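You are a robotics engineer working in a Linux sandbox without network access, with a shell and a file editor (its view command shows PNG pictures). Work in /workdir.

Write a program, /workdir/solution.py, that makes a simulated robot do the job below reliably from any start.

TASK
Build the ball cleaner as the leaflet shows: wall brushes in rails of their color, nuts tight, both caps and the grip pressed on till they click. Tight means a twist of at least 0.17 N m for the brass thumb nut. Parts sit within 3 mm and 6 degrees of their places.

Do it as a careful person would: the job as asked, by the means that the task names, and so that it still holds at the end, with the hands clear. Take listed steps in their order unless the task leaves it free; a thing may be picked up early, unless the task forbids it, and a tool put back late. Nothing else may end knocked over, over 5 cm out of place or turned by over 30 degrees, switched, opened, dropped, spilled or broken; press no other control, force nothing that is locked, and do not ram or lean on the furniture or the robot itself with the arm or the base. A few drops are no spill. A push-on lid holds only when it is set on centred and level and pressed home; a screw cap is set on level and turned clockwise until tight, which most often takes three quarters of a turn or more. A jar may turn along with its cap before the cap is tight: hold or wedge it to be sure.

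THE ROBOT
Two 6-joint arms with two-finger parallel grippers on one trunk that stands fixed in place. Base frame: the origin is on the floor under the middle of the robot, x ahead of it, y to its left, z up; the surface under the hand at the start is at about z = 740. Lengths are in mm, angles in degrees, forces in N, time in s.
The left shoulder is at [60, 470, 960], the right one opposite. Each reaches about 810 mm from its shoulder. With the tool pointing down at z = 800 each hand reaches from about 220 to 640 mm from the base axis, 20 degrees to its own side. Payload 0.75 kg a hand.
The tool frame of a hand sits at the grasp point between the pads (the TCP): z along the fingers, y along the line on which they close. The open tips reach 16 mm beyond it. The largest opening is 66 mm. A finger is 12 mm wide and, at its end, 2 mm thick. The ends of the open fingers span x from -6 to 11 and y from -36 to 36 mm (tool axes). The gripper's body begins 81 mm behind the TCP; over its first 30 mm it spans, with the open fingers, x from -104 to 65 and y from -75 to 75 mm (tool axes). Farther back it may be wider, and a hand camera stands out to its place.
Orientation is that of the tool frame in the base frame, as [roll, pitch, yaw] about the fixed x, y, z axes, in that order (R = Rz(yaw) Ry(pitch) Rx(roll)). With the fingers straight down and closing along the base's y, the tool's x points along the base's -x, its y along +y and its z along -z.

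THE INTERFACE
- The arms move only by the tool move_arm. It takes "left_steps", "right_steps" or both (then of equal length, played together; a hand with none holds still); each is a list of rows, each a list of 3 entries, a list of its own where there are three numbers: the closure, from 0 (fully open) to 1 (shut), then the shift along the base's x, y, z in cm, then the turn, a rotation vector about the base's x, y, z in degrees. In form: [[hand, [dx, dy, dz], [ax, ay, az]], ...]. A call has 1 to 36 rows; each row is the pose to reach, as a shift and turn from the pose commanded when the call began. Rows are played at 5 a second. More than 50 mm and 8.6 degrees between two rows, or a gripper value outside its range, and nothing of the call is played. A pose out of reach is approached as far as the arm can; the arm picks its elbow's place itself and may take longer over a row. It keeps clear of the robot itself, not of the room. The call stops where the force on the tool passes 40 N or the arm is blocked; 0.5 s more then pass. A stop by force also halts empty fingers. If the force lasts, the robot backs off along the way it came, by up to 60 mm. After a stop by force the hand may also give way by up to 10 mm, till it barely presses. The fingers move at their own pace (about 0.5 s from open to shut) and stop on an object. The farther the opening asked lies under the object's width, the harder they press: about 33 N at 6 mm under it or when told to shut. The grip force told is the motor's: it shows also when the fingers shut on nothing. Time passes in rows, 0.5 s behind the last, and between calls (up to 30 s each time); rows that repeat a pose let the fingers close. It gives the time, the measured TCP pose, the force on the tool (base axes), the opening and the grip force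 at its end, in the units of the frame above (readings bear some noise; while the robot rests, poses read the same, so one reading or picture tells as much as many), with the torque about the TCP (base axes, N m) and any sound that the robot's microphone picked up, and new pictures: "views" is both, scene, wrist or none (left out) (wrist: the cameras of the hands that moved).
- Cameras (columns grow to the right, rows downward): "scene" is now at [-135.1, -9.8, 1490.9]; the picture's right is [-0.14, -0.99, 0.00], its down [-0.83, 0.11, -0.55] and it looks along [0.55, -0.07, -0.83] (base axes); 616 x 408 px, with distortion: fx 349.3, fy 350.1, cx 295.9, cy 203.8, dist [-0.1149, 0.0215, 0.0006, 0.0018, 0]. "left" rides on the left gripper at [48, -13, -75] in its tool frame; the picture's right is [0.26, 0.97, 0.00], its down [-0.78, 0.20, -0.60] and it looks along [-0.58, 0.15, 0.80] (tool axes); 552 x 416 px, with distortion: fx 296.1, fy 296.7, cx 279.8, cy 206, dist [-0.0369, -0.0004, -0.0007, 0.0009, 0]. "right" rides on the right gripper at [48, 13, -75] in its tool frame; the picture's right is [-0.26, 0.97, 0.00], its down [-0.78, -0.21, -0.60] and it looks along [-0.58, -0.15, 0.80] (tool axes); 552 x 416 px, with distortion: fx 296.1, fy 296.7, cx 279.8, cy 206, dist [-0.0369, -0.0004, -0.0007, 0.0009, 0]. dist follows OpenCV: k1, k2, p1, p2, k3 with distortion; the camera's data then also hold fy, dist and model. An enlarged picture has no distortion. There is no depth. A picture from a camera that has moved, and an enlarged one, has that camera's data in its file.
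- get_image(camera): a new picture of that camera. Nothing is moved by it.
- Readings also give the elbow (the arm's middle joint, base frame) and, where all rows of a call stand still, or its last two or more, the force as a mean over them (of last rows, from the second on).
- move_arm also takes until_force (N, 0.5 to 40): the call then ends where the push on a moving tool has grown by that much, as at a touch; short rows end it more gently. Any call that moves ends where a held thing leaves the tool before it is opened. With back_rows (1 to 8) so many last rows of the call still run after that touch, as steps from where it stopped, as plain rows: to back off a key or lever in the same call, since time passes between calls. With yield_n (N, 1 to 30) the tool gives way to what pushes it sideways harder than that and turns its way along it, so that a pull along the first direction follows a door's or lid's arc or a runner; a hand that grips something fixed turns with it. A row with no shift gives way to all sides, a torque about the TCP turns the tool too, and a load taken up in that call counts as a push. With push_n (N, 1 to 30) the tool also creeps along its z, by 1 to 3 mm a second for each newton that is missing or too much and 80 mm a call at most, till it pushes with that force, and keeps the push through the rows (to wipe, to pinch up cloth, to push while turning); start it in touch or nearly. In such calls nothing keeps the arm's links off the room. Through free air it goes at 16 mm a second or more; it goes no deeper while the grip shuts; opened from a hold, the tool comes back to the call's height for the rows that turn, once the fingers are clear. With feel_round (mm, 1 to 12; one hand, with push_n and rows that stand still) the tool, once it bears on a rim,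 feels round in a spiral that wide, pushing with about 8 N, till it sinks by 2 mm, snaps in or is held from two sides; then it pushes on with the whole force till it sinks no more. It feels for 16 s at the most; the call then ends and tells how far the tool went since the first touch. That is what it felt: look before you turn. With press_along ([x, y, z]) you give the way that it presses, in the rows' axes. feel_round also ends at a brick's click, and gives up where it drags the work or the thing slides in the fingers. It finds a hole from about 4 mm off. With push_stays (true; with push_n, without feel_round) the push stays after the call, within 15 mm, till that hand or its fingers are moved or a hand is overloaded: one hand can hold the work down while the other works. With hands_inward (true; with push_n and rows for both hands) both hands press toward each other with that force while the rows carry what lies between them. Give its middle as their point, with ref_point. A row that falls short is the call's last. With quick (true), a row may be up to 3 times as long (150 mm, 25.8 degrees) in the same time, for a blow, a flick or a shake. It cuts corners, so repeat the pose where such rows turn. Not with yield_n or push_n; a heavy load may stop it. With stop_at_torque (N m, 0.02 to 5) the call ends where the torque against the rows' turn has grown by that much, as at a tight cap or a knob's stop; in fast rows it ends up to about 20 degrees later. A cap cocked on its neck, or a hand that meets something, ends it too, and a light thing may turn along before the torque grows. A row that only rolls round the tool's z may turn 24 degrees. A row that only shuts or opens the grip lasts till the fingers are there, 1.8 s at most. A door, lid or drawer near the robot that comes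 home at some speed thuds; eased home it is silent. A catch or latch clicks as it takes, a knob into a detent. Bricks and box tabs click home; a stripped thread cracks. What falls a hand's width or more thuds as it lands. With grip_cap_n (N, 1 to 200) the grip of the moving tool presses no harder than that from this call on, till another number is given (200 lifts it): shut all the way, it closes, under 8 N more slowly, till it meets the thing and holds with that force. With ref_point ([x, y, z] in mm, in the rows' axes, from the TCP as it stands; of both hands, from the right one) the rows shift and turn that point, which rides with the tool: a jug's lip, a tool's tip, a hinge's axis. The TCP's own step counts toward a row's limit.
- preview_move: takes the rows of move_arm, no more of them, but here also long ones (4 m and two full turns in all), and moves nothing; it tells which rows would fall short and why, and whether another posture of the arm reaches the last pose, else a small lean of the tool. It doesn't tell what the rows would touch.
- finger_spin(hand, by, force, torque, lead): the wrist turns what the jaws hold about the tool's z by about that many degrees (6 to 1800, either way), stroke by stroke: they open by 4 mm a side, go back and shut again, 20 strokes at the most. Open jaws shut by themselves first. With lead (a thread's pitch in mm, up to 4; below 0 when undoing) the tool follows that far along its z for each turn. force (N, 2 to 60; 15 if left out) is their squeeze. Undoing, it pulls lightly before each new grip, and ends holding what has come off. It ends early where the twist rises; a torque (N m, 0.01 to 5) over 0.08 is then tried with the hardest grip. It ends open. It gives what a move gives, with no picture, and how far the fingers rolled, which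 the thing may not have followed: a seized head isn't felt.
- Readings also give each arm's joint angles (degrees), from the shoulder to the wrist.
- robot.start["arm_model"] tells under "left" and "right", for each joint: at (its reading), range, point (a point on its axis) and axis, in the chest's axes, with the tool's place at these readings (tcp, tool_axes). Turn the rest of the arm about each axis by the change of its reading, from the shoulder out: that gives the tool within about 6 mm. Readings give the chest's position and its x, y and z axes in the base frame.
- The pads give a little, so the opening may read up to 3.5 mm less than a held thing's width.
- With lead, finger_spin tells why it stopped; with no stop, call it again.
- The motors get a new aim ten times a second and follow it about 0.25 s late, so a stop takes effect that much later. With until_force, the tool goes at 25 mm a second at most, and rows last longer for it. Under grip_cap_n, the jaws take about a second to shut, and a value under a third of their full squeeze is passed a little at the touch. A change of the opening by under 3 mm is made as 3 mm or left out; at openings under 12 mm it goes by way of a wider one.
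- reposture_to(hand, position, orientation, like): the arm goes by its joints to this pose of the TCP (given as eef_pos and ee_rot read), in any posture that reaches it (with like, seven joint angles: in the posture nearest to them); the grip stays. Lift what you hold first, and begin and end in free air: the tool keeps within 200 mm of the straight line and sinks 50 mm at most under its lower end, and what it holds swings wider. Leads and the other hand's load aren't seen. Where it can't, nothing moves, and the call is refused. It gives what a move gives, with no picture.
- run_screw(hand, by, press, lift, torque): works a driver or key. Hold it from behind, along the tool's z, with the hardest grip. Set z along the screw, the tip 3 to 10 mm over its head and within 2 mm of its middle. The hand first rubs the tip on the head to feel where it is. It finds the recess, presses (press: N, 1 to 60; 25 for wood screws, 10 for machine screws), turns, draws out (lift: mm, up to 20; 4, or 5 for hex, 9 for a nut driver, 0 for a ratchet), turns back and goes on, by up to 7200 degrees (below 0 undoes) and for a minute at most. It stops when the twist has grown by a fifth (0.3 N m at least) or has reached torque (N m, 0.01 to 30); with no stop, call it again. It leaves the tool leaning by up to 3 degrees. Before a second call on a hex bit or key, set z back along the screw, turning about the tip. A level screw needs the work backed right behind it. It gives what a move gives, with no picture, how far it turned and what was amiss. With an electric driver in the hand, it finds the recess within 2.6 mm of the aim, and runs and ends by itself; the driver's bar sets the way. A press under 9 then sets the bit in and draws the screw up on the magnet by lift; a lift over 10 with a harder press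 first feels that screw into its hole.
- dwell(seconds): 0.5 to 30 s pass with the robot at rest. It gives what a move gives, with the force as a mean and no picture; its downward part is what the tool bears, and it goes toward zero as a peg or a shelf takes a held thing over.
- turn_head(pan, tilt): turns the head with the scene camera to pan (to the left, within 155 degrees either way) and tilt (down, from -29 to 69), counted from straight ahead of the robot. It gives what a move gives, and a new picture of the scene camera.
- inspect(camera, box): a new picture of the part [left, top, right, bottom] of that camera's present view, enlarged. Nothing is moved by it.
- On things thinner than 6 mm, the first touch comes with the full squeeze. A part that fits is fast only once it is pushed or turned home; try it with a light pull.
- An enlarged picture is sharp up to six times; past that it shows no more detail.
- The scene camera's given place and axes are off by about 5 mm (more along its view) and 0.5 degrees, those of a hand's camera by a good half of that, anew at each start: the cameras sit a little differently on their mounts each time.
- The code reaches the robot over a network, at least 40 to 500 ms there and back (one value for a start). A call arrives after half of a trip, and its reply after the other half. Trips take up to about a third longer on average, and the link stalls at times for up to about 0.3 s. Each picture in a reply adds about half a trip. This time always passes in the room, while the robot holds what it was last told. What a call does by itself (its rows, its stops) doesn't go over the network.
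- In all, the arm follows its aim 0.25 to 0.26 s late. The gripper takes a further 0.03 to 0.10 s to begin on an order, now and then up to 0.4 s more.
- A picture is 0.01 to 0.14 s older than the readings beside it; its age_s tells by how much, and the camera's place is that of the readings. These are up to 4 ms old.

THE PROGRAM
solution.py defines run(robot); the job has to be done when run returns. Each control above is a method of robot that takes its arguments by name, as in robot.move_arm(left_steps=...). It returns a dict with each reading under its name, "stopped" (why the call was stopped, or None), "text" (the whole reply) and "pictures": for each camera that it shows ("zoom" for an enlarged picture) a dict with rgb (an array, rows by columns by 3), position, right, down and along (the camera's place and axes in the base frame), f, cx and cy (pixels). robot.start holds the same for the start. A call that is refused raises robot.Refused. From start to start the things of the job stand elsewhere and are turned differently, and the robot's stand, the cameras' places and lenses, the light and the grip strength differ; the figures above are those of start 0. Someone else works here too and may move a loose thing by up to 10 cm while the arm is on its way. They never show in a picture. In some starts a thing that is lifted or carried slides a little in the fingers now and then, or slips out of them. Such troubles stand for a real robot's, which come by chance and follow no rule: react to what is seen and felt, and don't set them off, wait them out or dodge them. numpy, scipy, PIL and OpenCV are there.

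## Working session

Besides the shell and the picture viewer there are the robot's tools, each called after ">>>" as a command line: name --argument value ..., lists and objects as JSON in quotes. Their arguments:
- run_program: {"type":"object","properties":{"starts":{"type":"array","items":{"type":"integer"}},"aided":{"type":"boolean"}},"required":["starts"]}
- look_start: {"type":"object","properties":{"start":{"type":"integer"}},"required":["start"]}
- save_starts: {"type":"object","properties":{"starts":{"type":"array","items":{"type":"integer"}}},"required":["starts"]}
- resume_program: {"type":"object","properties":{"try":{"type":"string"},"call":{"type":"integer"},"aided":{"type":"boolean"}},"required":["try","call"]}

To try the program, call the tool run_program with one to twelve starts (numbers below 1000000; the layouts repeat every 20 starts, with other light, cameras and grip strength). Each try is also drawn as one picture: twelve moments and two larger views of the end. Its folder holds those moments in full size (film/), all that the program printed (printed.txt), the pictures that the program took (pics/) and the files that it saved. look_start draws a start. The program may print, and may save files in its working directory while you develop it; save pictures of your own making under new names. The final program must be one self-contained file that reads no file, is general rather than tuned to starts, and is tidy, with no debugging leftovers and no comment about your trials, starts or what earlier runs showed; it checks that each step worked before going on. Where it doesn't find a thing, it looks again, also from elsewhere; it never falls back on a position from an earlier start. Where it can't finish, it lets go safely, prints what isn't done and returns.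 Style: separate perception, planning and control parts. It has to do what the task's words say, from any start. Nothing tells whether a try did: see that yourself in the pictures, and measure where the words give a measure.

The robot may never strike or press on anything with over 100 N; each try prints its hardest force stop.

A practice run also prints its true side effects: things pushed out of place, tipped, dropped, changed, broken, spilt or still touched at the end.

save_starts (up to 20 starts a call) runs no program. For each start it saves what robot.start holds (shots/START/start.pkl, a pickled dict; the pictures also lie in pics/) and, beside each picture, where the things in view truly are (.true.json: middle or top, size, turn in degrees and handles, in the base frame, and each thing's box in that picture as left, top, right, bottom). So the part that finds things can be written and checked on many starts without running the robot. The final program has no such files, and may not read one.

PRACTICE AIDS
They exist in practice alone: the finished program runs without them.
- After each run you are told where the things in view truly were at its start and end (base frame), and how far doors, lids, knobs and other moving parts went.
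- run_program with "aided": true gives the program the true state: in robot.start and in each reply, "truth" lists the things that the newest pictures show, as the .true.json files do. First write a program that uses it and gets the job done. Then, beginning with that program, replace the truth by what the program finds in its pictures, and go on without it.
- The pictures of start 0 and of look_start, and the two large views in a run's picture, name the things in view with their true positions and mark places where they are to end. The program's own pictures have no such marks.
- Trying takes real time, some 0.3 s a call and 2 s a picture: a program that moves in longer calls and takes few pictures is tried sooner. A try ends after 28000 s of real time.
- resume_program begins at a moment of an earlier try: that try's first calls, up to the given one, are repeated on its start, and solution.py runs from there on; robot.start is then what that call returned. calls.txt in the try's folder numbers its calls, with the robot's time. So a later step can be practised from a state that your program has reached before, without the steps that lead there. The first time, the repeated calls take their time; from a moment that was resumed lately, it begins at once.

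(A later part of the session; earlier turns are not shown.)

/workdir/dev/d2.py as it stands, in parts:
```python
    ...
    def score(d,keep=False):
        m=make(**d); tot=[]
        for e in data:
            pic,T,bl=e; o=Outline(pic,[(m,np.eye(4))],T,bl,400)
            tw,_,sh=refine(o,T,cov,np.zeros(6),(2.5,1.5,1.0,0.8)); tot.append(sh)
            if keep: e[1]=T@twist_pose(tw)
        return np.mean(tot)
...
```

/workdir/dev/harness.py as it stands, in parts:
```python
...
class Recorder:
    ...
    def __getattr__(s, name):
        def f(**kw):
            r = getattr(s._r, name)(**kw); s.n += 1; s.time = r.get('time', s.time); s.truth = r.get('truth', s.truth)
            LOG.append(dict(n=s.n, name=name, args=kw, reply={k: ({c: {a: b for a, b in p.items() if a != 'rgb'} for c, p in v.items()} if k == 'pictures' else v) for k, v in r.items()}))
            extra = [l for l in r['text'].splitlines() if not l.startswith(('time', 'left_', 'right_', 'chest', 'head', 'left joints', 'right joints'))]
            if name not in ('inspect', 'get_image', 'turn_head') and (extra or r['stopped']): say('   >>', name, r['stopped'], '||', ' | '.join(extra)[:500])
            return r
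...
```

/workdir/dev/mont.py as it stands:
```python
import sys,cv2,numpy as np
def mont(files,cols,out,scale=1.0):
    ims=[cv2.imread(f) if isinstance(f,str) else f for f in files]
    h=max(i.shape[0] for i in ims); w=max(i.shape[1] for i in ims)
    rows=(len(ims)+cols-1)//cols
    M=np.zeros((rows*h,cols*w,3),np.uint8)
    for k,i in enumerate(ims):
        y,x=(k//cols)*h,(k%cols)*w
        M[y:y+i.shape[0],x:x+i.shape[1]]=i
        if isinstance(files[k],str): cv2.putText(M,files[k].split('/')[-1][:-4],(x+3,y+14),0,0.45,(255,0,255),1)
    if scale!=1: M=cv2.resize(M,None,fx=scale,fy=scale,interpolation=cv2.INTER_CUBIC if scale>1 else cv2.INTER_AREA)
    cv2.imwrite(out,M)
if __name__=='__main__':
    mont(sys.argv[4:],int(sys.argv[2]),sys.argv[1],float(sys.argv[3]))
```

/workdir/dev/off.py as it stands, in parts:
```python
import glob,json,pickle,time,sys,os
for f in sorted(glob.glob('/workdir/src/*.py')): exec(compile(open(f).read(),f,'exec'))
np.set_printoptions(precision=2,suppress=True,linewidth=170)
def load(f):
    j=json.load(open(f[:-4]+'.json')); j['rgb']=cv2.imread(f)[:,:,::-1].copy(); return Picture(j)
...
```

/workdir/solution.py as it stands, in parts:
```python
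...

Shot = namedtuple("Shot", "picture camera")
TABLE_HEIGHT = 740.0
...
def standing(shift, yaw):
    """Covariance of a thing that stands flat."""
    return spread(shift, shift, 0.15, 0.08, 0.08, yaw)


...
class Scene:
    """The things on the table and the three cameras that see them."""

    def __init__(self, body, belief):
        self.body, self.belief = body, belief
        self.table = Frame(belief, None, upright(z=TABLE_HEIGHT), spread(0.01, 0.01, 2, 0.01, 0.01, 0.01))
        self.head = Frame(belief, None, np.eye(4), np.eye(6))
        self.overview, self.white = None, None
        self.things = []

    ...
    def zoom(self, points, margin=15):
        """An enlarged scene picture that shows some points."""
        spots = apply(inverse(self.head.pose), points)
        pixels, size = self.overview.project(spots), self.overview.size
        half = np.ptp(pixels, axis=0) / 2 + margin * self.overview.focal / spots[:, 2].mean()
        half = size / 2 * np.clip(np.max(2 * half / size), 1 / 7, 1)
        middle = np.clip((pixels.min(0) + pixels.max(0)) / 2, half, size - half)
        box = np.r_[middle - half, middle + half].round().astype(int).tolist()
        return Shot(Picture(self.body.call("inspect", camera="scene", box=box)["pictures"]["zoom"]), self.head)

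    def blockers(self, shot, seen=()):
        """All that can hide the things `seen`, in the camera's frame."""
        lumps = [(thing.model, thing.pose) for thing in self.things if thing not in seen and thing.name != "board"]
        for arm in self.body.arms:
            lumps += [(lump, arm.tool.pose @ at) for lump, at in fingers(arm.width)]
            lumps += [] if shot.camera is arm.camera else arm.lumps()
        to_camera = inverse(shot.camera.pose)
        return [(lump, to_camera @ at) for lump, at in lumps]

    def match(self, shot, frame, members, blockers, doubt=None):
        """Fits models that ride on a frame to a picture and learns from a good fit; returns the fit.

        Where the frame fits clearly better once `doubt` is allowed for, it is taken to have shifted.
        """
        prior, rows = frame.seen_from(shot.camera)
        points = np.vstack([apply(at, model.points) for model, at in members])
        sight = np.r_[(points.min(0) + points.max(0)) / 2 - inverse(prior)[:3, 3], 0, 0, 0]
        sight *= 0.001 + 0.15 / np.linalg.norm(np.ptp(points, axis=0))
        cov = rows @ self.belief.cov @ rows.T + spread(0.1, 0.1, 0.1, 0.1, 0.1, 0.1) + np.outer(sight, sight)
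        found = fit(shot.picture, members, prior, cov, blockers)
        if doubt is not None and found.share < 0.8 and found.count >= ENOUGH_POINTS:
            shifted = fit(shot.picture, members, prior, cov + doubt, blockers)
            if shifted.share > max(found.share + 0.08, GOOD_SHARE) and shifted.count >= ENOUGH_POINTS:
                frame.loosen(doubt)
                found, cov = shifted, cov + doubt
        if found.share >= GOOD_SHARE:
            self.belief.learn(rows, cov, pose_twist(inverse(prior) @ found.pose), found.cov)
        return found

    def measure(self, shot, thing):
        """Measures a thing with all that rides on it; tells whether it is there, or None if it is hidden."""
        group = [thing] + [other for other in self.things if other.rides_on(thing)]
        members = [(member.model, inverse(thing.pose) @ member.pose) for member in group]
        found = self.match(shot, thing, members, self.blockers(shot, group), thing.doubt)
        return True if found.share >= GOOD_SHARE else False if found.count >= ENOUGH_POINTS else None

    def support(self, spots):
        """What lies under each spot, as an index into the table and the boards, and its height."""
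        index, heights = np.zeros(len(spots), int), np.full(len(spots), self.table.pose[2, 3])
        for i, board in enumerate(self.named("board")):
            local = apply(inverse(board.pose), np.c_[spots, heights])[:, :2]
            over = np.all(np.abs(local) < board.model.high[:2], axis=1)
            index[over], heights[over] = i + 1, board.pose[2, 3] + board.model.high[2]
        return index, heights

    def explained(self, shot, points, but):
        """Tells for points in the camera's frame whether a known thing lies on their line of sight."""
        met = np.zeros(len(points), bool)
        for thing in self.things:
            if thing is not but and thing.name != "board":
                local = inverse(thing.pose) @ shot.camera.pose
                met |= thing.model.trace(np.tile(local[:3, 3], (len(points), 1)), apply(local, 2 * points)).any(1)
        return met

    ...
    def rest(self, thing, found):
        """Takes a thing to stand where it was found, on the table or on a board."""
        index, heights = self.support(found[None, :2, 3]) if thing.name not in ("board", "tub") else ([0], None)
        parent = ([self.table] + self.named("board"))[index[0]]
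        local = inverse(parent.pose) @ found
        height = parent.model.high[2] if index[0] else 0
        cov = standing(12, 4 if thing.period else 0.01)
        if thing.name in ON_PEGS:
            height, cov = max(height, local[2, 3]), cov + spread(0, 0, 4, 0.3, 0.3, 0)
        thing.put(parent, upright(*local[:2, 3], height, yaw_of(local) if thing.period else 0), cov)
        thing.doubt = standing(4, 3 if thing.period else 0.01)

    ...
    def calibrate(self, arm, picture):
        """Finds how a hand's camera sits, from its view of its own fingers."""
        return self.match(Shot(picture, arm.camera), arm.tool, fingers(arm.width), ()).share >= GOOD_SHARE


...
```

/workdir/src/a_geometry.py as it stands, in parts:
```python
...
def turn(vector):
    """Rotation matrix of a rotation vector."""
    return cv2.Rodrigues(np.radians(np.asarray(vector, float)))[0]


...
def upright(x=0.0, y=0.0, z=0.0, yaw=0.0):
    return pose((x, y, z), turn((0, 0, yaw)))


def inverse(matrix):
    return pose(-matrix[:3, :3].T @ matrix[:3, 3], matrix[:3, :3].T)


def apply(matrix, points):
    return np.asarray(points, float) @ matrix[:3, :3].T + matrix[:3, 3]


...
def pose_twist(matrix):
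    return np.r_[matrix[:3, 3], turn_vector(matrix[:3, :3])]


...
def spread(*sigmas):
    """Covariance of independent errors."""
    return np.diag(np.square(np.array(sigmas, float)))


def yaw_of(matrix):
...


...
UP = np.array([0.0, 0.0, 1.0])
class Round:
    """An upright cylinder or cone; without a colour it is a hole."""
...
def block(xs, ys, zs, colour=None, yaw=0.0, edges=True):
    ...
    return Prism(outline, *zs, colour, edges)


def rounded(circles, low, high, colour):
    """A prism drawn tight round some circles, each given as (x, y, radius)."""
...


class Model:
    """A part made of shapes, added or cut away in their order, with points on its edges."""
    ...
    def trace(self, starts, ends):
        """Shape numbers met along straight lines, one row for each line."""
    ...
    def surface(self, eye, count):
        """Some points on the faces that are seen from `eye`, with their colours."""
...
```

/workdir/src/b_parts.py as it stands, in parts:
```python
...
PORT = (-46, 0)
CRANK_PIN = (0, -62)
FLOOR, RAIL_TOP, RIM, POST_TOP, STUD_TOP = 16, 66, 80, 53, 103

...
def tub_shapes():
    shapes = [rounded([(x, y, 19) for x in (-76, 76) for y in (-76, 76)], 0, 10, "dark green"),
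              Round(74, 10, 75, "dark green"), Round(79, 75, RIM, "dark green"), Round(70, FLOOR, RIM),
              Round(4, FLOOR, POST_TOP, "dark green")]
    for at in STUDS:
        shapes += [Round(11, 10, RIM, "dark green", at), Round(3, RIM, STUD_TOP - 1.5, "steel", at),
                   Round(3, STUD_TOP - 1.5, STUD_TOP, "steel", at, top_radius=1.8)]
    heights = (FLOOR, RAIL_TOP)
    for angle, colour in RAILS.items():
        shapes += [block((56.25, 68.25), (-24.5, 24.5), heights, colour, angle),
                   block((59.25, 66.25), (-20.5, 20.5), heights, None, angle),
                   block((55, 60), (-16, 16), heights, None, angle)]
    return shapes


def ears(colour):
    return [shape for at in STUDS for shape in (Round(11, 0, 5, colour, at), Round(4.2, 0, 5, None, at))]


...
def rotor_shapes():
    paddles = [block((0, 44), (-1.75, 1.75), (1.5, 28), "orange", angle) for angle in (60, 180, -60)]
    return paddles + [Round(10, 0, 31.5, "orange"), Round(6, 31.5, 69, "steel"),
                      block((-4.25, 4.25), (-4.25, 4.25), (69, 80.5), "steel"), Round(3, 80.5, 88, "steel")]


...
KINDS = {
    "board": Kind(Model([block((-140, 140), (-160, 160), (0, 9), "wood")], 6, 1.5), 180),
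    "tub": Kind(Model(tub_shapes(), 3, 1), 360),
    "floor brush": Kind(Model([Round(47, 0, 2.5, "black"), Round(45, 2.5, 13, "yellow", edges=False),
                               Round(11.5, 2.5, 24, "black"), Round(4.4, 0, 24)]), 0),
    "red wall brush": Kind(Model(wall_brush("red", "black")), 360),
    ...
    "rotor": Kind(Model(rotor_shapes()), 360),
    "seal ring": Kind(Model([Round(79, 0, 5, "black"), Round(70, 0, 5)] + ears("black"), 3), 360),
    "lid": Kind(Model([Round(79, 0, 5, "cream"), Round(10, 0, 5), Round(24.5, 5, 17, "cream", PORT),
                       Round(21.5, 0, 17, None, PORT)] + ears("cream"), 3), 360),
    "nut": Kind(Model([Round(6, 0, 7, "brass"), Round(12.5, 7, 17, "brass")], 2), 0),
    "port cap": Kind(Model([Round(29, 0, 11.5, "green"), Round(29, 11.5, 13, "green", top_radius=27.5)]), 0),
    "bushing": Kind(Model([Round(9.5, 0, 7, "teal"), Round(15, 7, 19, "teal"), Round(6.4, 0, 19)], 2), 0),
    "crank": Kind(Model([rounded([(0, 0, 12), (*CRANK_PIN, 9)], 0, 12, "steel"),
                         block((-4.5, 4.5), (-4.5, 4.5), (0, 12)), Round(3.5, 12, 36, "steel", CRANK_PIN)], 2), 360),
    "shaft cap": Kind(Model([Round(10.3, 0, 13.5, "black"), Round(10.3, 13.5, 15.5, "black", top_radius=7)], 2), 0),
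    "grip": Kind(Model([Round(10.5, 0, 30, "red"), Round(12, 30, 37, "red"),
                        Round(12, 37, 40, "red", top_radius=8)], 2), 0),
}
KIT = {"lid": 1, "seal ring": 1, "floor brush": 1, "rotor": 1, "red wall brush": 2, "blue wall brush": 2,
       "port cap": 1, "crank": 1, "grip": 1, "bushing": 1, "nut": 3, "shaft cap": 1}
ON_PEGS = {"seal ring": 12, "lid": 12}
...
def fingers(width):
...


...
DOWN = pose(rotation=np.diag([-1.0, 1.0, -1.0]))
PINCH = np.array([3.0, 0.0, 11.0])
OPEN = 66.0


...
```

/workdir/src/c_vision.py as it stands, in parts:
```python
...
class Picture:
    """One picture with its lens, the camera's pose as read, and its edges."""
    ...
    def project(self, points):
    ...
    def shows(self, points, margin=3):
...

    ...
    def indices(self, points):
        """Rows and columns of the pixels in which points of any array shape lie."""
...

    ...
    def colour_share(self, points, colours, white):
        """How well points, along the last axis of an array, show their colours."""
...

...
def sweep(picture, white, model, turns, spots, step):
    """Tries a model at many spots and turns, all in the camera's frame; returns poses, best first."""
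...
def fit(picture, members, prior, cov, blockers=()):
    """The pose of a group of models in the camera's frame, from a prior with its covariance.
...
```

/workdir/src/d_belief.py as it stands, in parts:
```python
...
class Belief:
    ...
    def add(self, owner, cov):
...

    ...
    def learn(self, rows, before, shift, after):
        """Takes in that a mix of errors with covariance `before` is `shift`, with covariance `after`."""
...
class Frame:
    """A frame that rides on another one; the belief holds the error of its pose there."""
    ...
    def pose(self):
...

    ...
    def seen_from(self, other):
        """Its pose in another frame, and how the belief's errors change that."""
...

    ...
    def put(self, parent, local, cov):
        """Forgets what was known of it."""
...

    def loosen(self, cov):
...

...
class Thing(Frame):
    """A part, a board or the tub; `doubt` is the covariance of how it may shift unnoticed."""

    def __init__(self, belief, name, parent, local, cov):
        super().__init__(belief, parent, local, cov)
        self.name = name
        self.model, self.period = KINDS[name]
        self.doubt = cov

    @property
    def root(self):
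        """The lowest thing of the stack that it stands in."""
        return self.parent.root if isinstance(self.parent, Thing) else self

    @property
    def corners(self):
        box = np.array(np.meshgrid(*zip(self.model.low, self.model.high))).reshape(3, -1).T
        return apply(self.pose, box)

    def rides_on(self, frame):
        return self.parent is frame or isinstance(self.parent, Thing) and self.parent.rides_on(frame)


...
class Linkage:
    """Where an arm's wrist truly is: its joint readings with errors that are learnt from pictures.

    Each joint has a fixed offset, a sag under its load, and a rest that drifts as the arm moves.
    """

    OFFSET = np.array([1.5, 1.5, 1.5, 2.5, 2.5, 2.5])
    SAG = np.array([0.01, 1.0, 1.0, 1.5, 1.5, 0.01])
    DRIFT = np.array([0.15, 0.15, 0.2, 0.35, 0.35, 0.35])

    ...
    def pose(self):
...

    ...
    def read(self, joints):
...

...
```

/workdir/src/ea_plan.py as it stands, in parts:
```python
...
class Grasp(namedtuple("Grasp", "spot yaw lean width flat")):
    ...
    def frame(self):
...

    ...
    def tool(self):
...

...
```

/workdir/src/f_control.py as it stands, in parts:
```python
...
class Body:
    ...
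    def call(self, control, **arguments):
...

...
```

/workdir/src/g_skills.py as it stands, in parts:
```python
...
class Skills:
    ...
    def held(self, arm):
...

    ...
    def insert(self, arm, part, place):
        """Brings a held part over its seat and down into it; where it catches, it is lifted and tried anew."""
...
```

View /tmp/m.png

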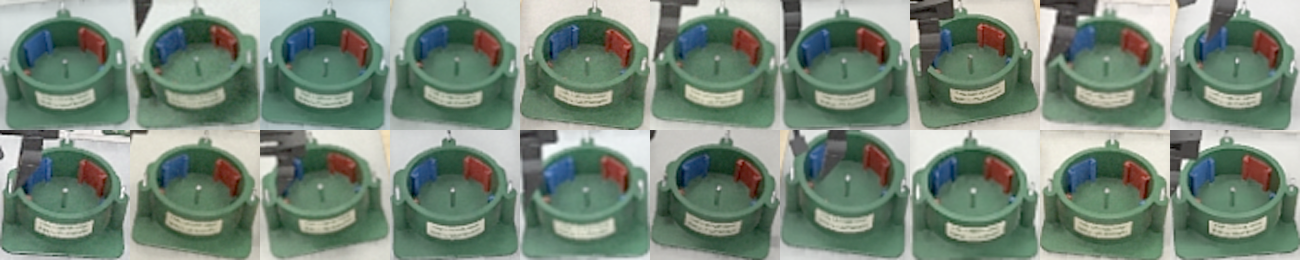

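```bash
cd /workdir && cp -r src dev/src_v2 && python3 - <<'E'
def sub(path, pairs):
    s=open(path).read()
    for a,b in pairs:
        assert a in s,(path,a)
        s=s.replace(a,b)
    open(path,'w').write(s)
sub('src/b_parts.py',[
("CRANK_PIN = (0, -62)","CRANK_PIN = (0, -62.5)"),
("16, 66, 80, 53, 103","16, 64, 78, 53, 103"),
("""rounded([(x, y, 19) for x in (-76, 76) for y in (-76, 76)], 0, 10, "dark green"),
              Round(74, 10, 75, "dark green"), Round(79, 75, RIM""","""rounded([(x, y, 19.5) for x in (-75.5, 75.5) for y in (-75.5, 75.5)], 0, 8, "dark green"),
              Round(74.5, 8, 72.5, "dark green"), Round(79, 72.5, RIM"""),
('Round(4, FLOOR, POST_TOP, "dark green")','Round(4, FLOOR, POST_TOP, "steel")'),
("""[Round(11, 10, RIM, "dark green", at), Round(3, RIM, STUD_TOP - 1.5, "steel", at),
                   Round(3, STUD_TOP - 1.5, STUD_TOP, "steel", at, top_radius=1.8)]""","""[Round(11, 8, RIM, "dark green", at), Round(3, RIM, STUD_TOP - 1, "steel", at)]"""),
("block((56.25, 68.25), (-24.5, 24.5)","block((56.5, 69.5), (-24.5, 24.5)"),
("block((59.25, 66.25), (-20.5, 20.5)","block((59.75, 66.25), (-20.25, 20.25)"),
("Round(4.2, 0, 5, None, at)","Round(3.9, 0, 5, None, at)"),
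("(1.5, 28)","(1, 28)"),
("""[Round(10, 0, 31.5, "orange"), Round(6, 31.5, 69, "steel"),
                      block((-4.25, 4.25), (-4.25, 4.25), (69, 80.5), "steel"), Round(3, 80.5, 88, "steel")]""",
"""[Round(10.5, 0, 30, "orange"), Round(6, 30, 69, "steel"),
                      block((-4.25, 4.25), (-4.25, 4.25), (69, 79.5), "steel"), Round(3, 79.5, 87.5, "steel")]"""),
('Round(79, 0, 5, "black"), Round(70, 0, 5)]','Round(79.5, 0, 5, "black"), Round(70.3, 0, 5)]'),
("""Round(10, 0, 5), Round(24.5, 5, 17, "cream", PORT),
                       Round(21.5, 0, 17, None, PORT)]""","""Round(10.2, 0, 5), Round(25, 5, 17, "cream", PORT),
                       Round(22, 0, 17, None, PORT)]"""),
('Round(6, 0, 7, "brass"), Round(12.5, 7, 17, "brass")','Round(6.75, 0, 7, "brass"), Round(12.4, 7, 17, "brass")'),
('Model([Round(29, 0, 11.5, "green"), Round(29, 11.5, 13, "green", top_radius=27.5)])','Model([Round(29, 0, 11.5, "green"), Round(27, 11.5, 13, "green", edges=False)])'),
('Round(9.5, 0, 7, "teal"), Round(15, 7, 19, "teal")','Round(9.5, 0, 6.5, "teal"), Round(14.9, 6.5, 19, "teal")'),
("""(*CRANK_PIN, 9)], 0, 12, "steel"),
                         block((-4.5, 4.5), (-4.5, 4.5), (0, 12)), Round(3.5, 12, 36, "steel", CRANK_PIN)], 2)""",
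"""(*CRANK_PIN, 9)], 0, 10, "steel"),
                         block((-4.6, 4.6), (-4.6, 4.6), (0, 10)), Round(4, 10, 34, "steel", CRANK_PIN)], 2)"""),
('Round(10.3, 0, 13.5, "black"), Round(10.3, 13.5, 15.5, "black", top_radius=7)','Round(10.3, 0, 12.5, "black"), Round(5, 12.5, 15.5, "black", edges=False)'),
("""Round(10.5, 0, 30, "red"), Round(12, 30, 37, "red"),
                        Round(12, 37, 40, "red", top_radius=8)], 2)""","""Round(10.8, 0, 31, "red"), Round(12.4, 31, 37, "red"),
                        Round(6, 37, 40, "red", edges=False)], 2)"""),
("""KIT = {"lid": 1, "seal ring": 1, "floor brush": 1, "rotor": 1, "red wall brush": 2, "blue wall brush": 2,
       "port cap": 1, "crank": 1, "grip": 1, "bushing": 1, "nut": 3, "shaft cap": 1}""",
"""KIT = ["board", "board", "tub", "lid", "seal ring", "floor brush", "rotor", *["red wall brush", "blue wall brush"] * 2,
       "port cap", "crank", "grip", "bushing", "nut", "nut", "nut", "shaft cap"]"""),
("PINCH = np.array([3.0, 0.0, 11.0])\n","PINCH = np.array([3.0, 0.0, 11.0])\nTIP = 6.7\n"),
])
sub('src/d_belief.py',[
('''    """A part, a board or the tub; `doubt` is the covariance of how it may shift unnoticed."""

    def __init__(self, belief, name, parent, local, cov):
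        super().__init__(belief, parent, local, cov)
        self.name = name
        self.model, self.period = KINDS[name]
        self.doubt = cov
''','''    """A part, a board or the tub; it has no parent as long as it is not found.

    `doubt` is the covariance of how it may shift unnoticed, and `grasp` tells how it was last held.
    """

    def __init__(self, belief, name):
        super().__init__(belief, None, np.eye(4), np.eye(6))
        self.name = name
        self.model, self.period = KINDS[name]
        self.doubt = self.grasp = None
''')])
E
cat > src/e_scene.py <<'E'
# =============================================================================
# Perception: finding and following the things in pictures
# =============================================================================

Shot = namedtuple("Shot", "picture camera")
Area = namedtuple("Area", "middle half")
TABLE_HEIGHT = 740.0
TABLE = Area((500, 0), (250, 560))
TILES = [Area((x, y), (165, 210)) for x in (310, 610) for y in (0, 390, -390)]
GOOD_SHARE, ENOUGH_POINTS = 0.48, 25


def standing(shift, yaw):
    """Covariance of a thing that stands flat."""
    return spread(shift, shift, 0.15, 0.08, 0.08, yaw)


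def grid(area, step):
    """Spots that cover an area."""
    axes = [np.arange(centre - reach, centre + reach + step / 2, step) for centre, reach in zip(*area)]
    return np.array(np.meshgrid(*axes)).reshape(2, -1).T


def on_table(area, step):
    return np.insert(grid(area, step), 2, TABLE_HEIGHT, axis=1)


def table_colour(shot):
    """The colour that the bare table has in a picture, beside which all others are judged."""
    spots = apply(inverse(shot.camera.pose), on_table(TABLE, 12))
    samples = shot.picture.smooth[shot.picture.indices(spots[shot.picture.shows(spots)])]
    blueness = samples[:, 2] / samples.sum(1)
    pale = samples.sum(1) > 0.8 * np.median(samples.sum(1))
    return np.median(samples[pale & (blueness >= np.percentile(blueness[pale], 65))], axis=0)


class Scene:
    """The things on the table and the three cameras that see them."""

    def __init__(self, body, belief):
        self.body, self.belief = body, belief
        self.table = Frame(belief, None, upright(z=TABLE_HEIGHT), spread(0.01, 0.01, 2, 0.01, 0.01, 0.01))
        self.head = Frame(belief, None, np.eye(4), np.eye(6))
        self.kit = [Thing(belief, name) for name in KIT]
        self.tub = self.kit[KIT.index("tub")]
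        self.overview, self.white = None, None

    @property
    def things(self):
        return [thing for thing in self.kit if thing.root.parent]

    @property
    def missing(self):
        return [thing for thing in self.kit if not thing.parent and thing.name != "board"]

    def named(self, name):
        return [thing for thing in self.things if thing.name == name]

    def turn_head(self, pan, tilt):
        self.overview = Picture(self.body.call("turn_head", pan=pan, tilt=tilt)["pictures"]["scene"])
        self.head.put(None, self.overview.read, spread(5, 5, 8, 0.5, 0.5, 0.5))
        self.white = table_colour(Shot(self.overview, self.head))

    def hand_shot(self, arm):
        reply = self.body.call("get_image", camera=arm.side)
        return Shot(Picture(reply["pictures"][arm.side]), arm.camera)

    def zoom(self, points, margin=15):
        """An enlarged scene picture that shows some points."""
        spots = apply(inverse(self.head.pose), points)
        pixels, size = self.overview.project(spots), self.overview.size
        half = np.ptp(pixels, axis=0) / 2 + margin * self.overview.focal / spots[:, 2].mean()
        half = size / 2 * np.clip(np.max(2 * half / size), 1 / 7, 1)
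        middle = np.clip((pixels.min(0) + pixels.max(0)) / 2, half, size - half)
        box = np.r_[middle - half, middle + half].round().astype(int).tolist()
        return Shot(Picture(self.body.call("inspect", camera="scene", box=box)["pictures"]["zoom"]), self.head)

    def blockers(self, shot, seen=()):
        """All that can hide the things `seen`, in the camera's frame."""
        lumps = [(thing.model, thing.pose) for thing in self.things if thing not in seen and thing.name != "board"]
        for arm in self.body.arms:
            lumps += [(lump, arm.tool.pose @ at) for lump, at in fingers(arm.width)]
            lumps += [] if shot.camera is arm.camera else arm.lumps()
        to_camera = inverse(shot.camera.pose)
        return [(lump, to_camera @ at) for lump, at in lumps + [(TRUNK, np.eye(4))]]

    def match(self, shot, frame, members, blockers, doubt=None):
        """Fits models that ride on a frame to a picture and learns from a good fit; returns the fit.

        Where the frame fits clearly better once `doubt` is allowed for, it is taken to have shifted.
        """
        prior, rows = frame.seen_from(shot.camera)
        points = np.vstack([apply(at, model.points) for model, at in members])
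        sight = np.r_[(points.min(0) + points.max(0)) / 2 - inverse(prior)[:3, 3], 0, 0, 0]
        sight *= 0.001 + 0.15 / np.linalg.norm(np.ptp(points, axis=0))
        cov = rows @ self.belief.cov @ rows.T + spread(0.1, 0.1, 0.1, 0.1, 0.1, 0.1) + np.outer(sight, sight)
        found = fit(shot.picture, members, prior, cov, blockers)
        if doubt is not None and found.share < 0.8 and found.count >= ENOUGH_POINTS:
            shifted = fit(shot.picture, members, prior, cov + doubt, blockers)
            if shifted.share > max(found.share + 0.08, GOOD_SHARE) and shifted.count >= ENOUGH_POINTS:
                frame.loosen(doubt)
                found, cov = shifted, cov + doubt
        if found.share >= GOOD_SHARE:
            self.belief.learn(rows, cov, pose_twist(inverse(prior) @ found.pose), found.cov)
        return found

    def measure(self, shot, thing, doubt=None):
        """Measures a thing with all that rides on it; tells whether it is there, or None if it is hidden."""
        group = [thing] + [other for other in self.things if other.rides_on(thing)]
        members = [(member.model, inverse(thing.pose) @ member.pose) for member in group]
        found = self.match(shot, thing, members, self.blockers(shot, group), thing.doubt if doubt is None else doubt)
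        return True if found.share >= GOOD_SHARE else False if found.count >= ENOUGH_POINTS else None

    def calibrate(self, arm, picture):
        """Finds how a hand's camera sits, from its view of its own fingers."""
        return self.match(Shot(picture, arm.camera), arm.tool, fingers(arm.width), ()).share >= GOOD_SHARE

    def support(self, spots):
        """What lies under each spot, as an index into the table and the boards, and its height."""
        index, heights = np.zeros(len(spots), int), np.full(len(spots), self.table.pose[2, 3])
        for i, board in enumerate(self.named("board")):
            local = apply(inverse(board.pose), np.c_[spots, heights])[:, :2]
            over = np.all(np.abs(local) < board.model.high[:2], axis=1)
            index[over], heights[over] = i + 1, board.pose[2, 3] + board.model.high[2]
        return index, heights

    def explained(self, shot, points):
        """Tells for points in the camera's frame whether a known thing lies on their line of sight."""
        met = np.zeros(len(points), bool)
        for thing in self.things:
            if thing.name != "board":
                local = inverse(thing.pose) @ shot.camera.pose
                met |= thing.model.trace(np.tile(local[:3, 3], (len(points), 1)), apply(local, 2 * points)).any(1)
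        return met

    def candidates(self, shot, thing, area):
        """Poses in an area at which a picture shows a thing like this one, each with its score."""
        picture, to_camera, model = shot.picture, inverse(shot.camera.pose), thing.model
        white = self.white if shot.camera is self.head else table_colour(shot)
        size = np.linalg.norm(model.high - model.low)
        step = max(3.0, size / 45)
        spots = grid(area, step)
        for twin in self.named(thing.name):
            spots = spots[np.linalg.norm(spots - twin.pose[:2, 3], axis=1) > 0.9 * min((model.high - model.low)[:2])]
        heights = self.table.pose[2, 3] if thing.name in ("board", "tub") else self.support(spots)[1]
        spots = apply(to_camera, np.c_[spots, np.zeros(len(spots)) + heights + ON_PEGS.get(thing.name, 0)])
        spots = spots[picture.shows(spots)]
        if not len(spots):
            return []
        yaw_step = max(6.0, np.degrees(3 * step / size))
        turns = [to_camera[:3, :3] @ turn((0, 0, yaw)) for yaw in np.arange(0, thing.period or 1, yaw_step)]
        cov = spread(step, step, 4 if thing.name in ON_PEGS else 0.3, 0.3, 0.3, 0.6 * yaw_step if thing.period else 0.01)
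        blockers = self.blockers(shot, self.things)
        seeds, found = [], []
        for placed in sweep(picture, white, model, turns, spots, step):
            twists = [pose_twist(inverse(seed) @ placed) for seed in seeds]
            if any(np.linalg.norm(twist[:3]) < size / 4 and abs(twist[5]) < 25 for twist in twists):
                continue
            points, colours = model.surface(inverse(placed)[:3, 3], 80)
            if thing.name != "board" and self.explained(shot, apply(placed, points)).mean() > 0.6:
                continue
            seeds.append(placed)
            result = fit(picture, [(model, np.eye(4))], placed, cov, blockers)
            result = fit(picture, [(model, np.eye(4))], result.pose, cov, blockers)
            colour = picture.colour_share(apply(result.pose, points), colours, white)
            if colour > 0.5 and result.share > 0.5:
                found.append((colour / 3 + result.share, shot.camera.pose @ result.pose))
            if len(seeds) == 6:
                break
        return found

    def rest(self, thing, found):
        """Takes a thing to stand where it was found, on the table or on a board."""
        index = 0 if thing.name in ("board", "tub") else self.support(found[None, :2, 3])[0][0]
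        parent = ([self.table] + self.named("board"))[index]
        local = inverse(parent.pose) @ found
        height = parent.model.high[2] if index else 0
        cov = standing(12, 4 if thing.period else 0.01)
        if thing.name in ON_PEGS:
            height, cov = max(height, local[2, 3]), cov + spread(0, 0, 4, 0.3, 0.3, 0)
        thing.put(parent, upright(*local[:2, 3], height, yaw_of(local) if thing.period else 0), cov)
        thing.doubt = standing(4, 3 if thing.period else 0.01)

    def comb(self, shot, area, things):
        """Looks in an area for some things that are missing."""
        in_vain = set()
        for thing in things:
            found = [] if thing.name in in_vain else self.candidates(shot, thing, area)
            if found:
                self.rest(thing, max(found, key=lambda entry: entry[0])[1])
                self.measure(shot, thing)
            else:
                in_vain.add(thing.name)

    def review(self, base, suspects=()):
        """Takes a close look at the tub or a board; what is gone from there is then missing."""
        shot = self.zoom(np.vstack([base.corners, base.corners + 50 * UP]), 5)
        if not self.measure(shot, base) and base is self.tub:
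            shot = self.zoom(base.corners, 110)
            if not self.measure(shot, base, standing(45, 12)):
                base.parent = None
        for thing in self.things:
            if thing.parent is base and base is not self.tub or thing in suspects and thing.rides_on(base):
                there = self.measure(shot, thing)
                if there is False or there is None and thing in suspects:
                    thing.parent = None
        return shot

    def survey(self, suspects=()):
        """Checks from the head where the things are, and looks for those that are missing."""
        self.comb(Shot(self.overview, self.head), TABLE,
                  [thing for thing in self.kit if thing.name in ("board", "tub") and not thing.parent])
        for base in self.named("tub") + self.named("board"):
            shot = self.review(base, suspects)
            if base is not self.tub:
                self.comb(shot, Area(base.pose[:2, 3], np.ptp(base.corners, axis=0)[:2] / 2), self.missing)
        for thing in suspects:
            if thing.parent is self.table and not self.measure(self.zoom(thing.corners, 60), thing):
                thing.parent = None
        for tile in TILES:
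            if self.missing:
                self.comb(self.zoom(on_table(tile, 30), 25), tile, self.missing)


E
python3 - <<'E'
exec(open('/workdir/dev/off.py').read().replace("'/workdir/src/*.py'","'/workdir/src/[a-d]*.py'"))
import cv2
for s in (0,5,11):
    pic=load(f'/workdir/shots/{s}/pics/000_scene.png')
    im=np.ascontiguousarray(pic.rgb[:,:,::-1])
    for x,z,c in((140,900,(0,0,255)),(100,960,(255,0,0)),(225,740,(0,255,0))):
        for u,v in pic.project(apply(inverse(pic.read),[(x,y,z) for y in range(-400,401,40)])): cv2.circle(im,(int(u),int(v)),2,c,-1)
    cv2.imwrite(f'/tmp/t{s}.png',im)
E
python3 dev/mont.py /tmp/m.png 3 0.8 /tmp/t0.png /tmp/t5.png /tmp/t11.png
```

```text
(no output)
```

View /tmp/m.png

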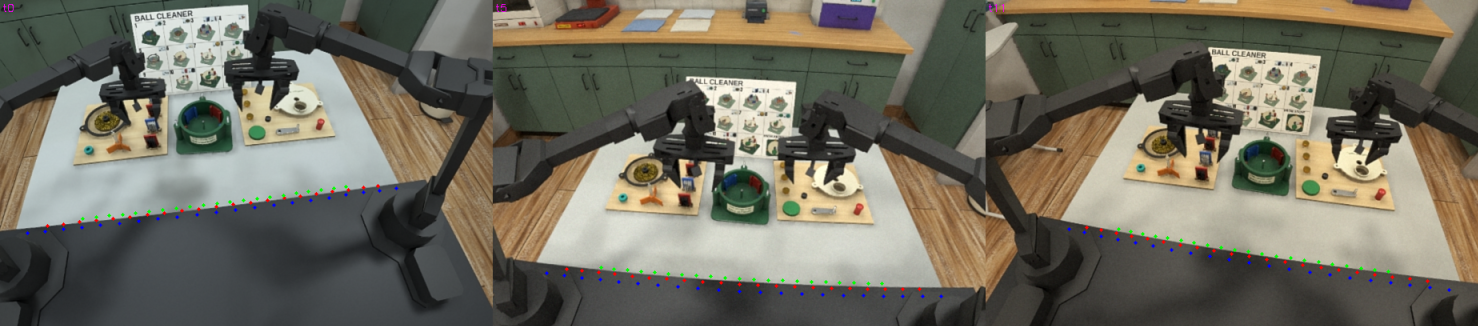

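```bash
cd /workdir; ls; ls dev; wc -l src/*.py; cat build.sh; cat src/a_geometry.py
```

```text
__pycache__
build.sh
dev
pics
runs
shots
solution.py
src
start0
tool_layouts.py
base.py
c1.py
c2.py
common.py
crop.py
d1.py
d2.py
d3.py
d4.py
d5.py
d6.py
dims.json
dims.py
dims_L.json
dims_R.json
dims_tub.json
e1.py
e2.py
e3.py
e4.py
fing.py
harness.py
k1.py
k2.py
k3.py
k4.py
m1.py
m2.py
m3.py
m4.py
m5.py
m6.py
m7.py
m8.py
m9.py
mont.py
off.py
p1.py
s1.py
s2.py
s3.py
s4.py
s5.py
s6.py
src_v1
src_v2
util.py
x1.py
x2.py
x3.py
x4.py
  292 src/a_geometry.py
  118 src/b_parts.py
  244 src/c_vision.py
  225 src/d_belief.py
  224 src/e_scene.py
  180 src/ea_plan.py
  171 src/f_control.py
  199 src/g_skills.py
   75 src/h_job.py
 1728 total
#!/bin/bash
# build.sh [dev script]: concatenates the sources into solution.py
cd /workdir
if [ -n "$1" ]; then cat src/*.py dev/harness.py dev/common.py "$@" > solution.py; else cat src/*.py > solution.py; fi
python3 -m py_compile solution.py
"""Builds the ball cleaner from its leaflet with two soft arms and three cameras.

Lengths are in mm, angles in degrees, and poses are 4 x 4 matrices in the base frame.
"""
from collections import namedtuple

import cv2
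import numpy as np
from scipy.linalg import block_diag
from scipy.spatial import ConvexHull
from scipy.spatial.transform import Rotation

# =============================================================================
# Geometry: poses and solid shapes
# =============================================================================


def turn(vector):
    """Rotation matrix of a rotation vector."""
    return cv2.Rodrigues(np.radians(np.asarray(vector, float)))[0]


def turn_vector(rotation):
    return Rotation.from_matrix(rotation).as_rotvec(degrees=True)


def pose(position=(0, 0, 0), rotation=None):
    matrix = np.eye(4)
    matrix[:3, 3] = position
    if rotation is not None:
        matrix[:3, :3] = rotation
    return matrix


def upright(x=0.0, y=0.0, z=0.0, yaw=0.0):
    return pose((x, y, z), turn((0, 0, yaw)))


def inverse(matrix):
    return pose(-matrix[:3, :3].T @ matrix[:3, 3], matrix[:3, :3].T)


def apply(matrix, points):
    return np.asarray(points, float) @ matrix[:3, :3].T + matrix[:3, 3]


def twist_pose(twist):
    """Pose of six numbers: a shift and a rotation vector."""
    return pose(twist[:3], turn(twist[3:]))


def pose_twist(matrix):
    return np.r_[matrix[:3, 3], turn_vector(matrix[:3, :3])]


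def adjoint(matrix):
    """Takes a small twist of the frame `matrix` to the frame that it is given in."""
    rotation = matrix[:3, :3]
    result = np.kron(np.eye(2), rotation)
    result[:3, 3:] = np.radians(np.cross(matrix[:3, 3], rotation.T).T)
    return result


def spread(*sigmas):
    """Covariance of independent errors."""
    return np.diag(np.square(np.array(sigmas, float)))


def yaw_of(matrix):
    return np.degrees(np.arctan2(matrix[1, 0] - matrix[0, 1], matrix[0, 0] + matrix[1, 1]))


def tilt_of(matrix):
    return np.degrees(np.arccos(np.clip(matrix[2, 2], -1, 1)))


def wrap(angle, period=360.0):
    return (angle + period / 2) % period - period / 2


def polar(radius, angle):
    return radius * np.cos(np.radians(angle)), radius * np.sin(np.radians(angle))


def along(start, end, step):
    """Evenly spaced points inside a line, with its direction at each."""
    start, end = np.asarray(start, float), np.asarray(end, float)
    length = np.linalg.norm(end - start)
    count = max(1, round(length / step))
    points = start + np.outer((np.arange(count) + 0.5) / count, end - start)
    return points, np.tile((end - start) / length, (count, 1))


UP = np.array([0.0, 0.0, 1.0])


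class Round:
    """An upright cylinder or cone; without a colour it is a hole."""

    def __init__(self, radius, low, high, colour=None, at=(0, 0), top_radius=None, edges=True):
        self.radii = (radius, radius if top_radius is None else top_radius)
        self.low, self.high, self.colour, self.edges = low, high, colour, edges
        self.at = np.array(at, float)
        self.bounds = (np.r_[self.at - max(self.radii), low], np.r_[self.at + max(self.radii), high])

    def radius_at(self, z):
        return np.interp(z, (self.low, self.high), self.radii)

    def holds(self, x, y, z):
        near = np.hypot(x - self.at[0], y - self.at[1]) <= self.radius_at(z)
        return near & (z >= self.low) & (z <= self.high)

    def corners(self, step):
        """Points on its edges, each with the normals of the two faces that meet there."""
        for z, radius in zip((self.low, self.high), self.radii):
            count = max(12, round(2 * np.pi * radius / step))
            out = np.c_[(*polar(1, np.arange(count) * 360 / count), np.zeros(count))]
            yield np.r_[self.at, z] + radius * out, out, np.tile(UP, (count, 1))

    def flanks(self, step):
        """Points on its axis with their radii, from which its outline is found."""
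        points = along((*self.at, self.low), (*self.at, self.high), step)[0]
        return np.c_[points, self.radius_at(points[:, 2])]


class Prism:
    """An upright prism on a convex outline; without a colour it is a hole."""

    def __init__(self, outline, low, high, colour=None, edges=True):
        outline = np.array(outline, float)
        self.outline = outline[ConvexHull(outline).vertices]
        self.low, self.high, self.colour, self.edges = low, high, colour, edges
        sides = np.roll(self.outline, -1, axis=0) - self.outline
        self.normals = np.c_[sides[:, 1], -sides[:, 0], np.zeros(len(sides))]
        self.normals /= np.linalg.norm(self.normals, axis=1, keepdims=True)
        self.bounds = (np.r_[outline.min(0), low], np.r_[outline.max(0), high])

    def holds(self, x, y, z):
        within = True
        for corner, normal in zip(self.outline, self.normals):
            within = within & ((x - corner[0]) * normal[0] + (y - corner[1]) * normal[1] <= 0)
        return within & (z >= self.low) & (z <= self.high)

    def corners(self, step):
        for i, (corner, normal) in enumerate(zip(self.outline, self.normals)):
            following = self.outline[(i + 1) % len(self.outline)]
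            lines = [((*corner, z), (*following, z), UP) for z in (self.low, self.high)]
            if normal @ self.normals[i - 1] < 0.6:
                lines.append(((*corner, self.low), (*corner, self.high), self.normals[i - 1]))
            for start, end, other in lines:
                points = along(start, end, step)[0]
                yield points, np.tile(normal, (len(points), 1)), np.tile(other, (len(points), 1))

    def flanks(self, step):
        return np.zeros((0, 4))


def block(xs, ys, zs, colour=None, yaw=0.0, edges=True):
    outline = np.array([(x, y) for x in xs for y in ys], float) @ turn((0, 0, yaw))[:2, :2].T
    return Prism(outline, *zs, colour, edges)


def rounded(circles, low, high, colour):
    """A prism drawn tight round some circles, each given as (x, y, radius)."""
    angles = np.arange(0, 360, 15)
    outline = np.vstack([np.c_[polar(radius, angles)] + (x, y) for x, y, radius in circles])
    return Prism(outline, low, high, colour)


class Model:
    """A part made of shapes, added or cut away in their order, with points on its edges."""

    def __init__(self, shapes, step=2.5, cell=0.5):
        self.shapes, self.cell = shapes, cell
        solids = [shape for shape in shapes if shape.colour]
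        self.low = np.min([shape.bounds[0] for shape in solids], axis=0)
        self.high = np.max([shape.bounds[1] for shape in solids], axis=0)
        self.step, self._cells = step, None
        drawn = [shape for shape in shapes if shape.edges]
        found = [corner for shape in drawn for corner in shape.corners(step)]
        points, first, second = (np.vstack(column) for column in zip(*found))
        filled = sum(self.holds(points + 0.2 * (a * first + b * second)).astype(int)
                     for a in (-1, 1) for b in (-1, 1))
        real = filled % 2 == 1
        self.points, self.tangents = points[real], np.cross(first, second)[real]
        self.flanks = np.vstack([np.zeros((0, 4))] + [s.flanks(step) for s in drawn if s.colour])

    def shape_at(self, points):
        """Index of the shape that fills each point, or -1."""
        index = np.full(len(points), -1)
        for i, shape in enumerate(self.shapes):
            index[shape.holds(*points.T)] = i if shape.colour else -1
        return index

    def holds(self, points):
        return self.shape_at(points) >= 0

    @property
    def cells(self):
        """The part as a grid of shape numbers (0 is empty), to trace lines of sight through."""
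        if self._cells is None:
            axes = [np.arange(a + self.cell / 2, b, self.cell) for a, b in zip(self.low, self.high)]
            self._cells = np.zeros([len(axis) for axis in axes], np.uint8)
            for i, shape in enumerate(self.shapes):
                box = tuple(slice(*np.searchsorted(axis, ends))
                            for axis, ends in zip(axes, zip(*shape.bounds)))
                within = shape.holds(*np.ix_(*(axis[span] for axis, span in zip(axes, box))))
                self._cells[box][within] = i + 1 if shape.colour else 0
        return self._cells

    def edges(self, eye):
        """Edge points with their directions and a spot in the free air beside each.

        They take in the outlines of round sides as seen from `eye`.
        """
        centres, radii = self.flanks[:, :3], self.flanks[:, 3]
        toward = eye[:2] - centres[:, :2]
        bearing = np.degrees(np.arctan2(toward[:, 1], toward[:, 0]))
        half = np.degrees(np.arccos(np.minimum(radii / np.linalg.norm(toward, axis=1), 1)))
        found = [(self.points, self.tangents, self.points)]
        for side in (-1, 1):
            out = np.c_[(*polar(1, bearing + side * half), np.zeros(len(radii)))]
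            rim = centres + out * radii[:, None]
            real = ~self.holds(rim + 0.3 * out) & self.holds(rim - 0.3 * out)
            found.append((rim[real], np.tile(UP, (real.sum(), 1)), (rim + self.cell * out)[real]))
        return [np.vstack(column) for column in zip(*found)]

    def trace(self, starts, ends):
        """Shape numbers met along straight lines, one row for each line."""
        span = ends - starts
        span[np.abs(span) < 1e-9] = 1e-9
        a, b = (self.low - starts) / span, (self.high - starts) / span
        enter = np.maximum(np.minimum(a, b).max(1), 0)
        leave = np.minimum(np.maximum(a, b).min(1), 1)
        crossing = enter < leave
        if not crossing.any():
            return np.zeros((len(starts), 1), np.uint8)
        first = (starts + enter[:, None] * span - self.low)[crossing] / self.cell
        inside = ((leave - enter)[:, None] * span)[crossing] / self.cell
        count = int(np.linalg.norm(inside, axis=1).max() / 1.5) + 1
        shares = (np.arange(count, dtype=np.float32) + 0.5) / count
        index = tuple(np.clip((first[:, k, None] + inside[:, k, None] * shares).astype(int), 0, size - 1)
                      for k, size in enumerate(self.cells.shape))
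        met = np.zeros((len(starts), count), np.uint8)
        met[crossing] = self.cells[index]
        return met

    def surface(self, eye, count):
        """Some points on the faces that are seen from `eye`, with their colours."""
        filled = np.argwhere(self.cells[::2, ::2, ::2])
        inner = self.low + (2 * filled[np.random.default_rng(0).integers(len(filled), size=count)] + 0.5) * self.cell
        toward = (eye - inner) / np.linalg.norm(eye - inner, axis=1, keepdims=True)
        shares = np.arange(0, np.linalg.norm(self.high - self.low), 1.0)
        lines = inner[:, None] + toward[:, None] * shares[::-1, None]
        index = ((lines - self.low) / self.cell).astype(int)
        inside = np.all((lines >= self.low) & (index < self.cells.shape), axis=2)
        met = np.zeros(inside.shape, np.uint8)
        met[inside] = self.cells[tuple(index[inside].T)]
        first = np.arange(count), np.argmax(met > 0, axis=1)
        return lines[first], [self.shapes[number - 1].colour for number in met[first]]

    def hides(self, points, eye):
        toward = eye - points
        starts = points + 3 * self.cell * toward / np.linalg.norm(toward, axis=1, keepdims=True)
        return np.count_nonzero(self.trace(starts, np.tile(eye, (len(points), 1))), axis=1) > 1


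class Wedge:
    """A convex lump of the robot: it hides what lies behind it and has a few sharp edges."""

    def __init__(self, vertices, lines=()):
        self.vertices = np.array(vertices, float)
        self.planes = ConvexHull(self.vertices).equations
        sampled = [along(start, end, 1.5) for start, end in lines]
        self.points = np.vstack([np.zeros((0, 3))] + [points for points, _ in sampled])
        self.tangents = np.vstack([np.zeros((0, 3))] + [tangents for _, tangents in sampled])

    def edges(self, eye):
        return self.points, self.tangents, self.points

    def meets(self, points, margin):
        return np.any(np.all(points @ self.planes[:, :3].T + self.planes[:, 3] < margin, axis=1))

    def hides(self, points, eye):
        height = points @ self.planes[:, :3].T + self.planes[:, 3]
        rate = (eye - points) @ self.planes[:, :3].T
        crossing = -height / np.where(np.abs(rate) < 1e-9, 1e-9, rate)
        enter = np.where(rate < 0, crossing, 0).max(1)
        leave = np.where(rate >= 0, crossing, 1).min(1)
        return np.maximum(enter, 0) < leave
```

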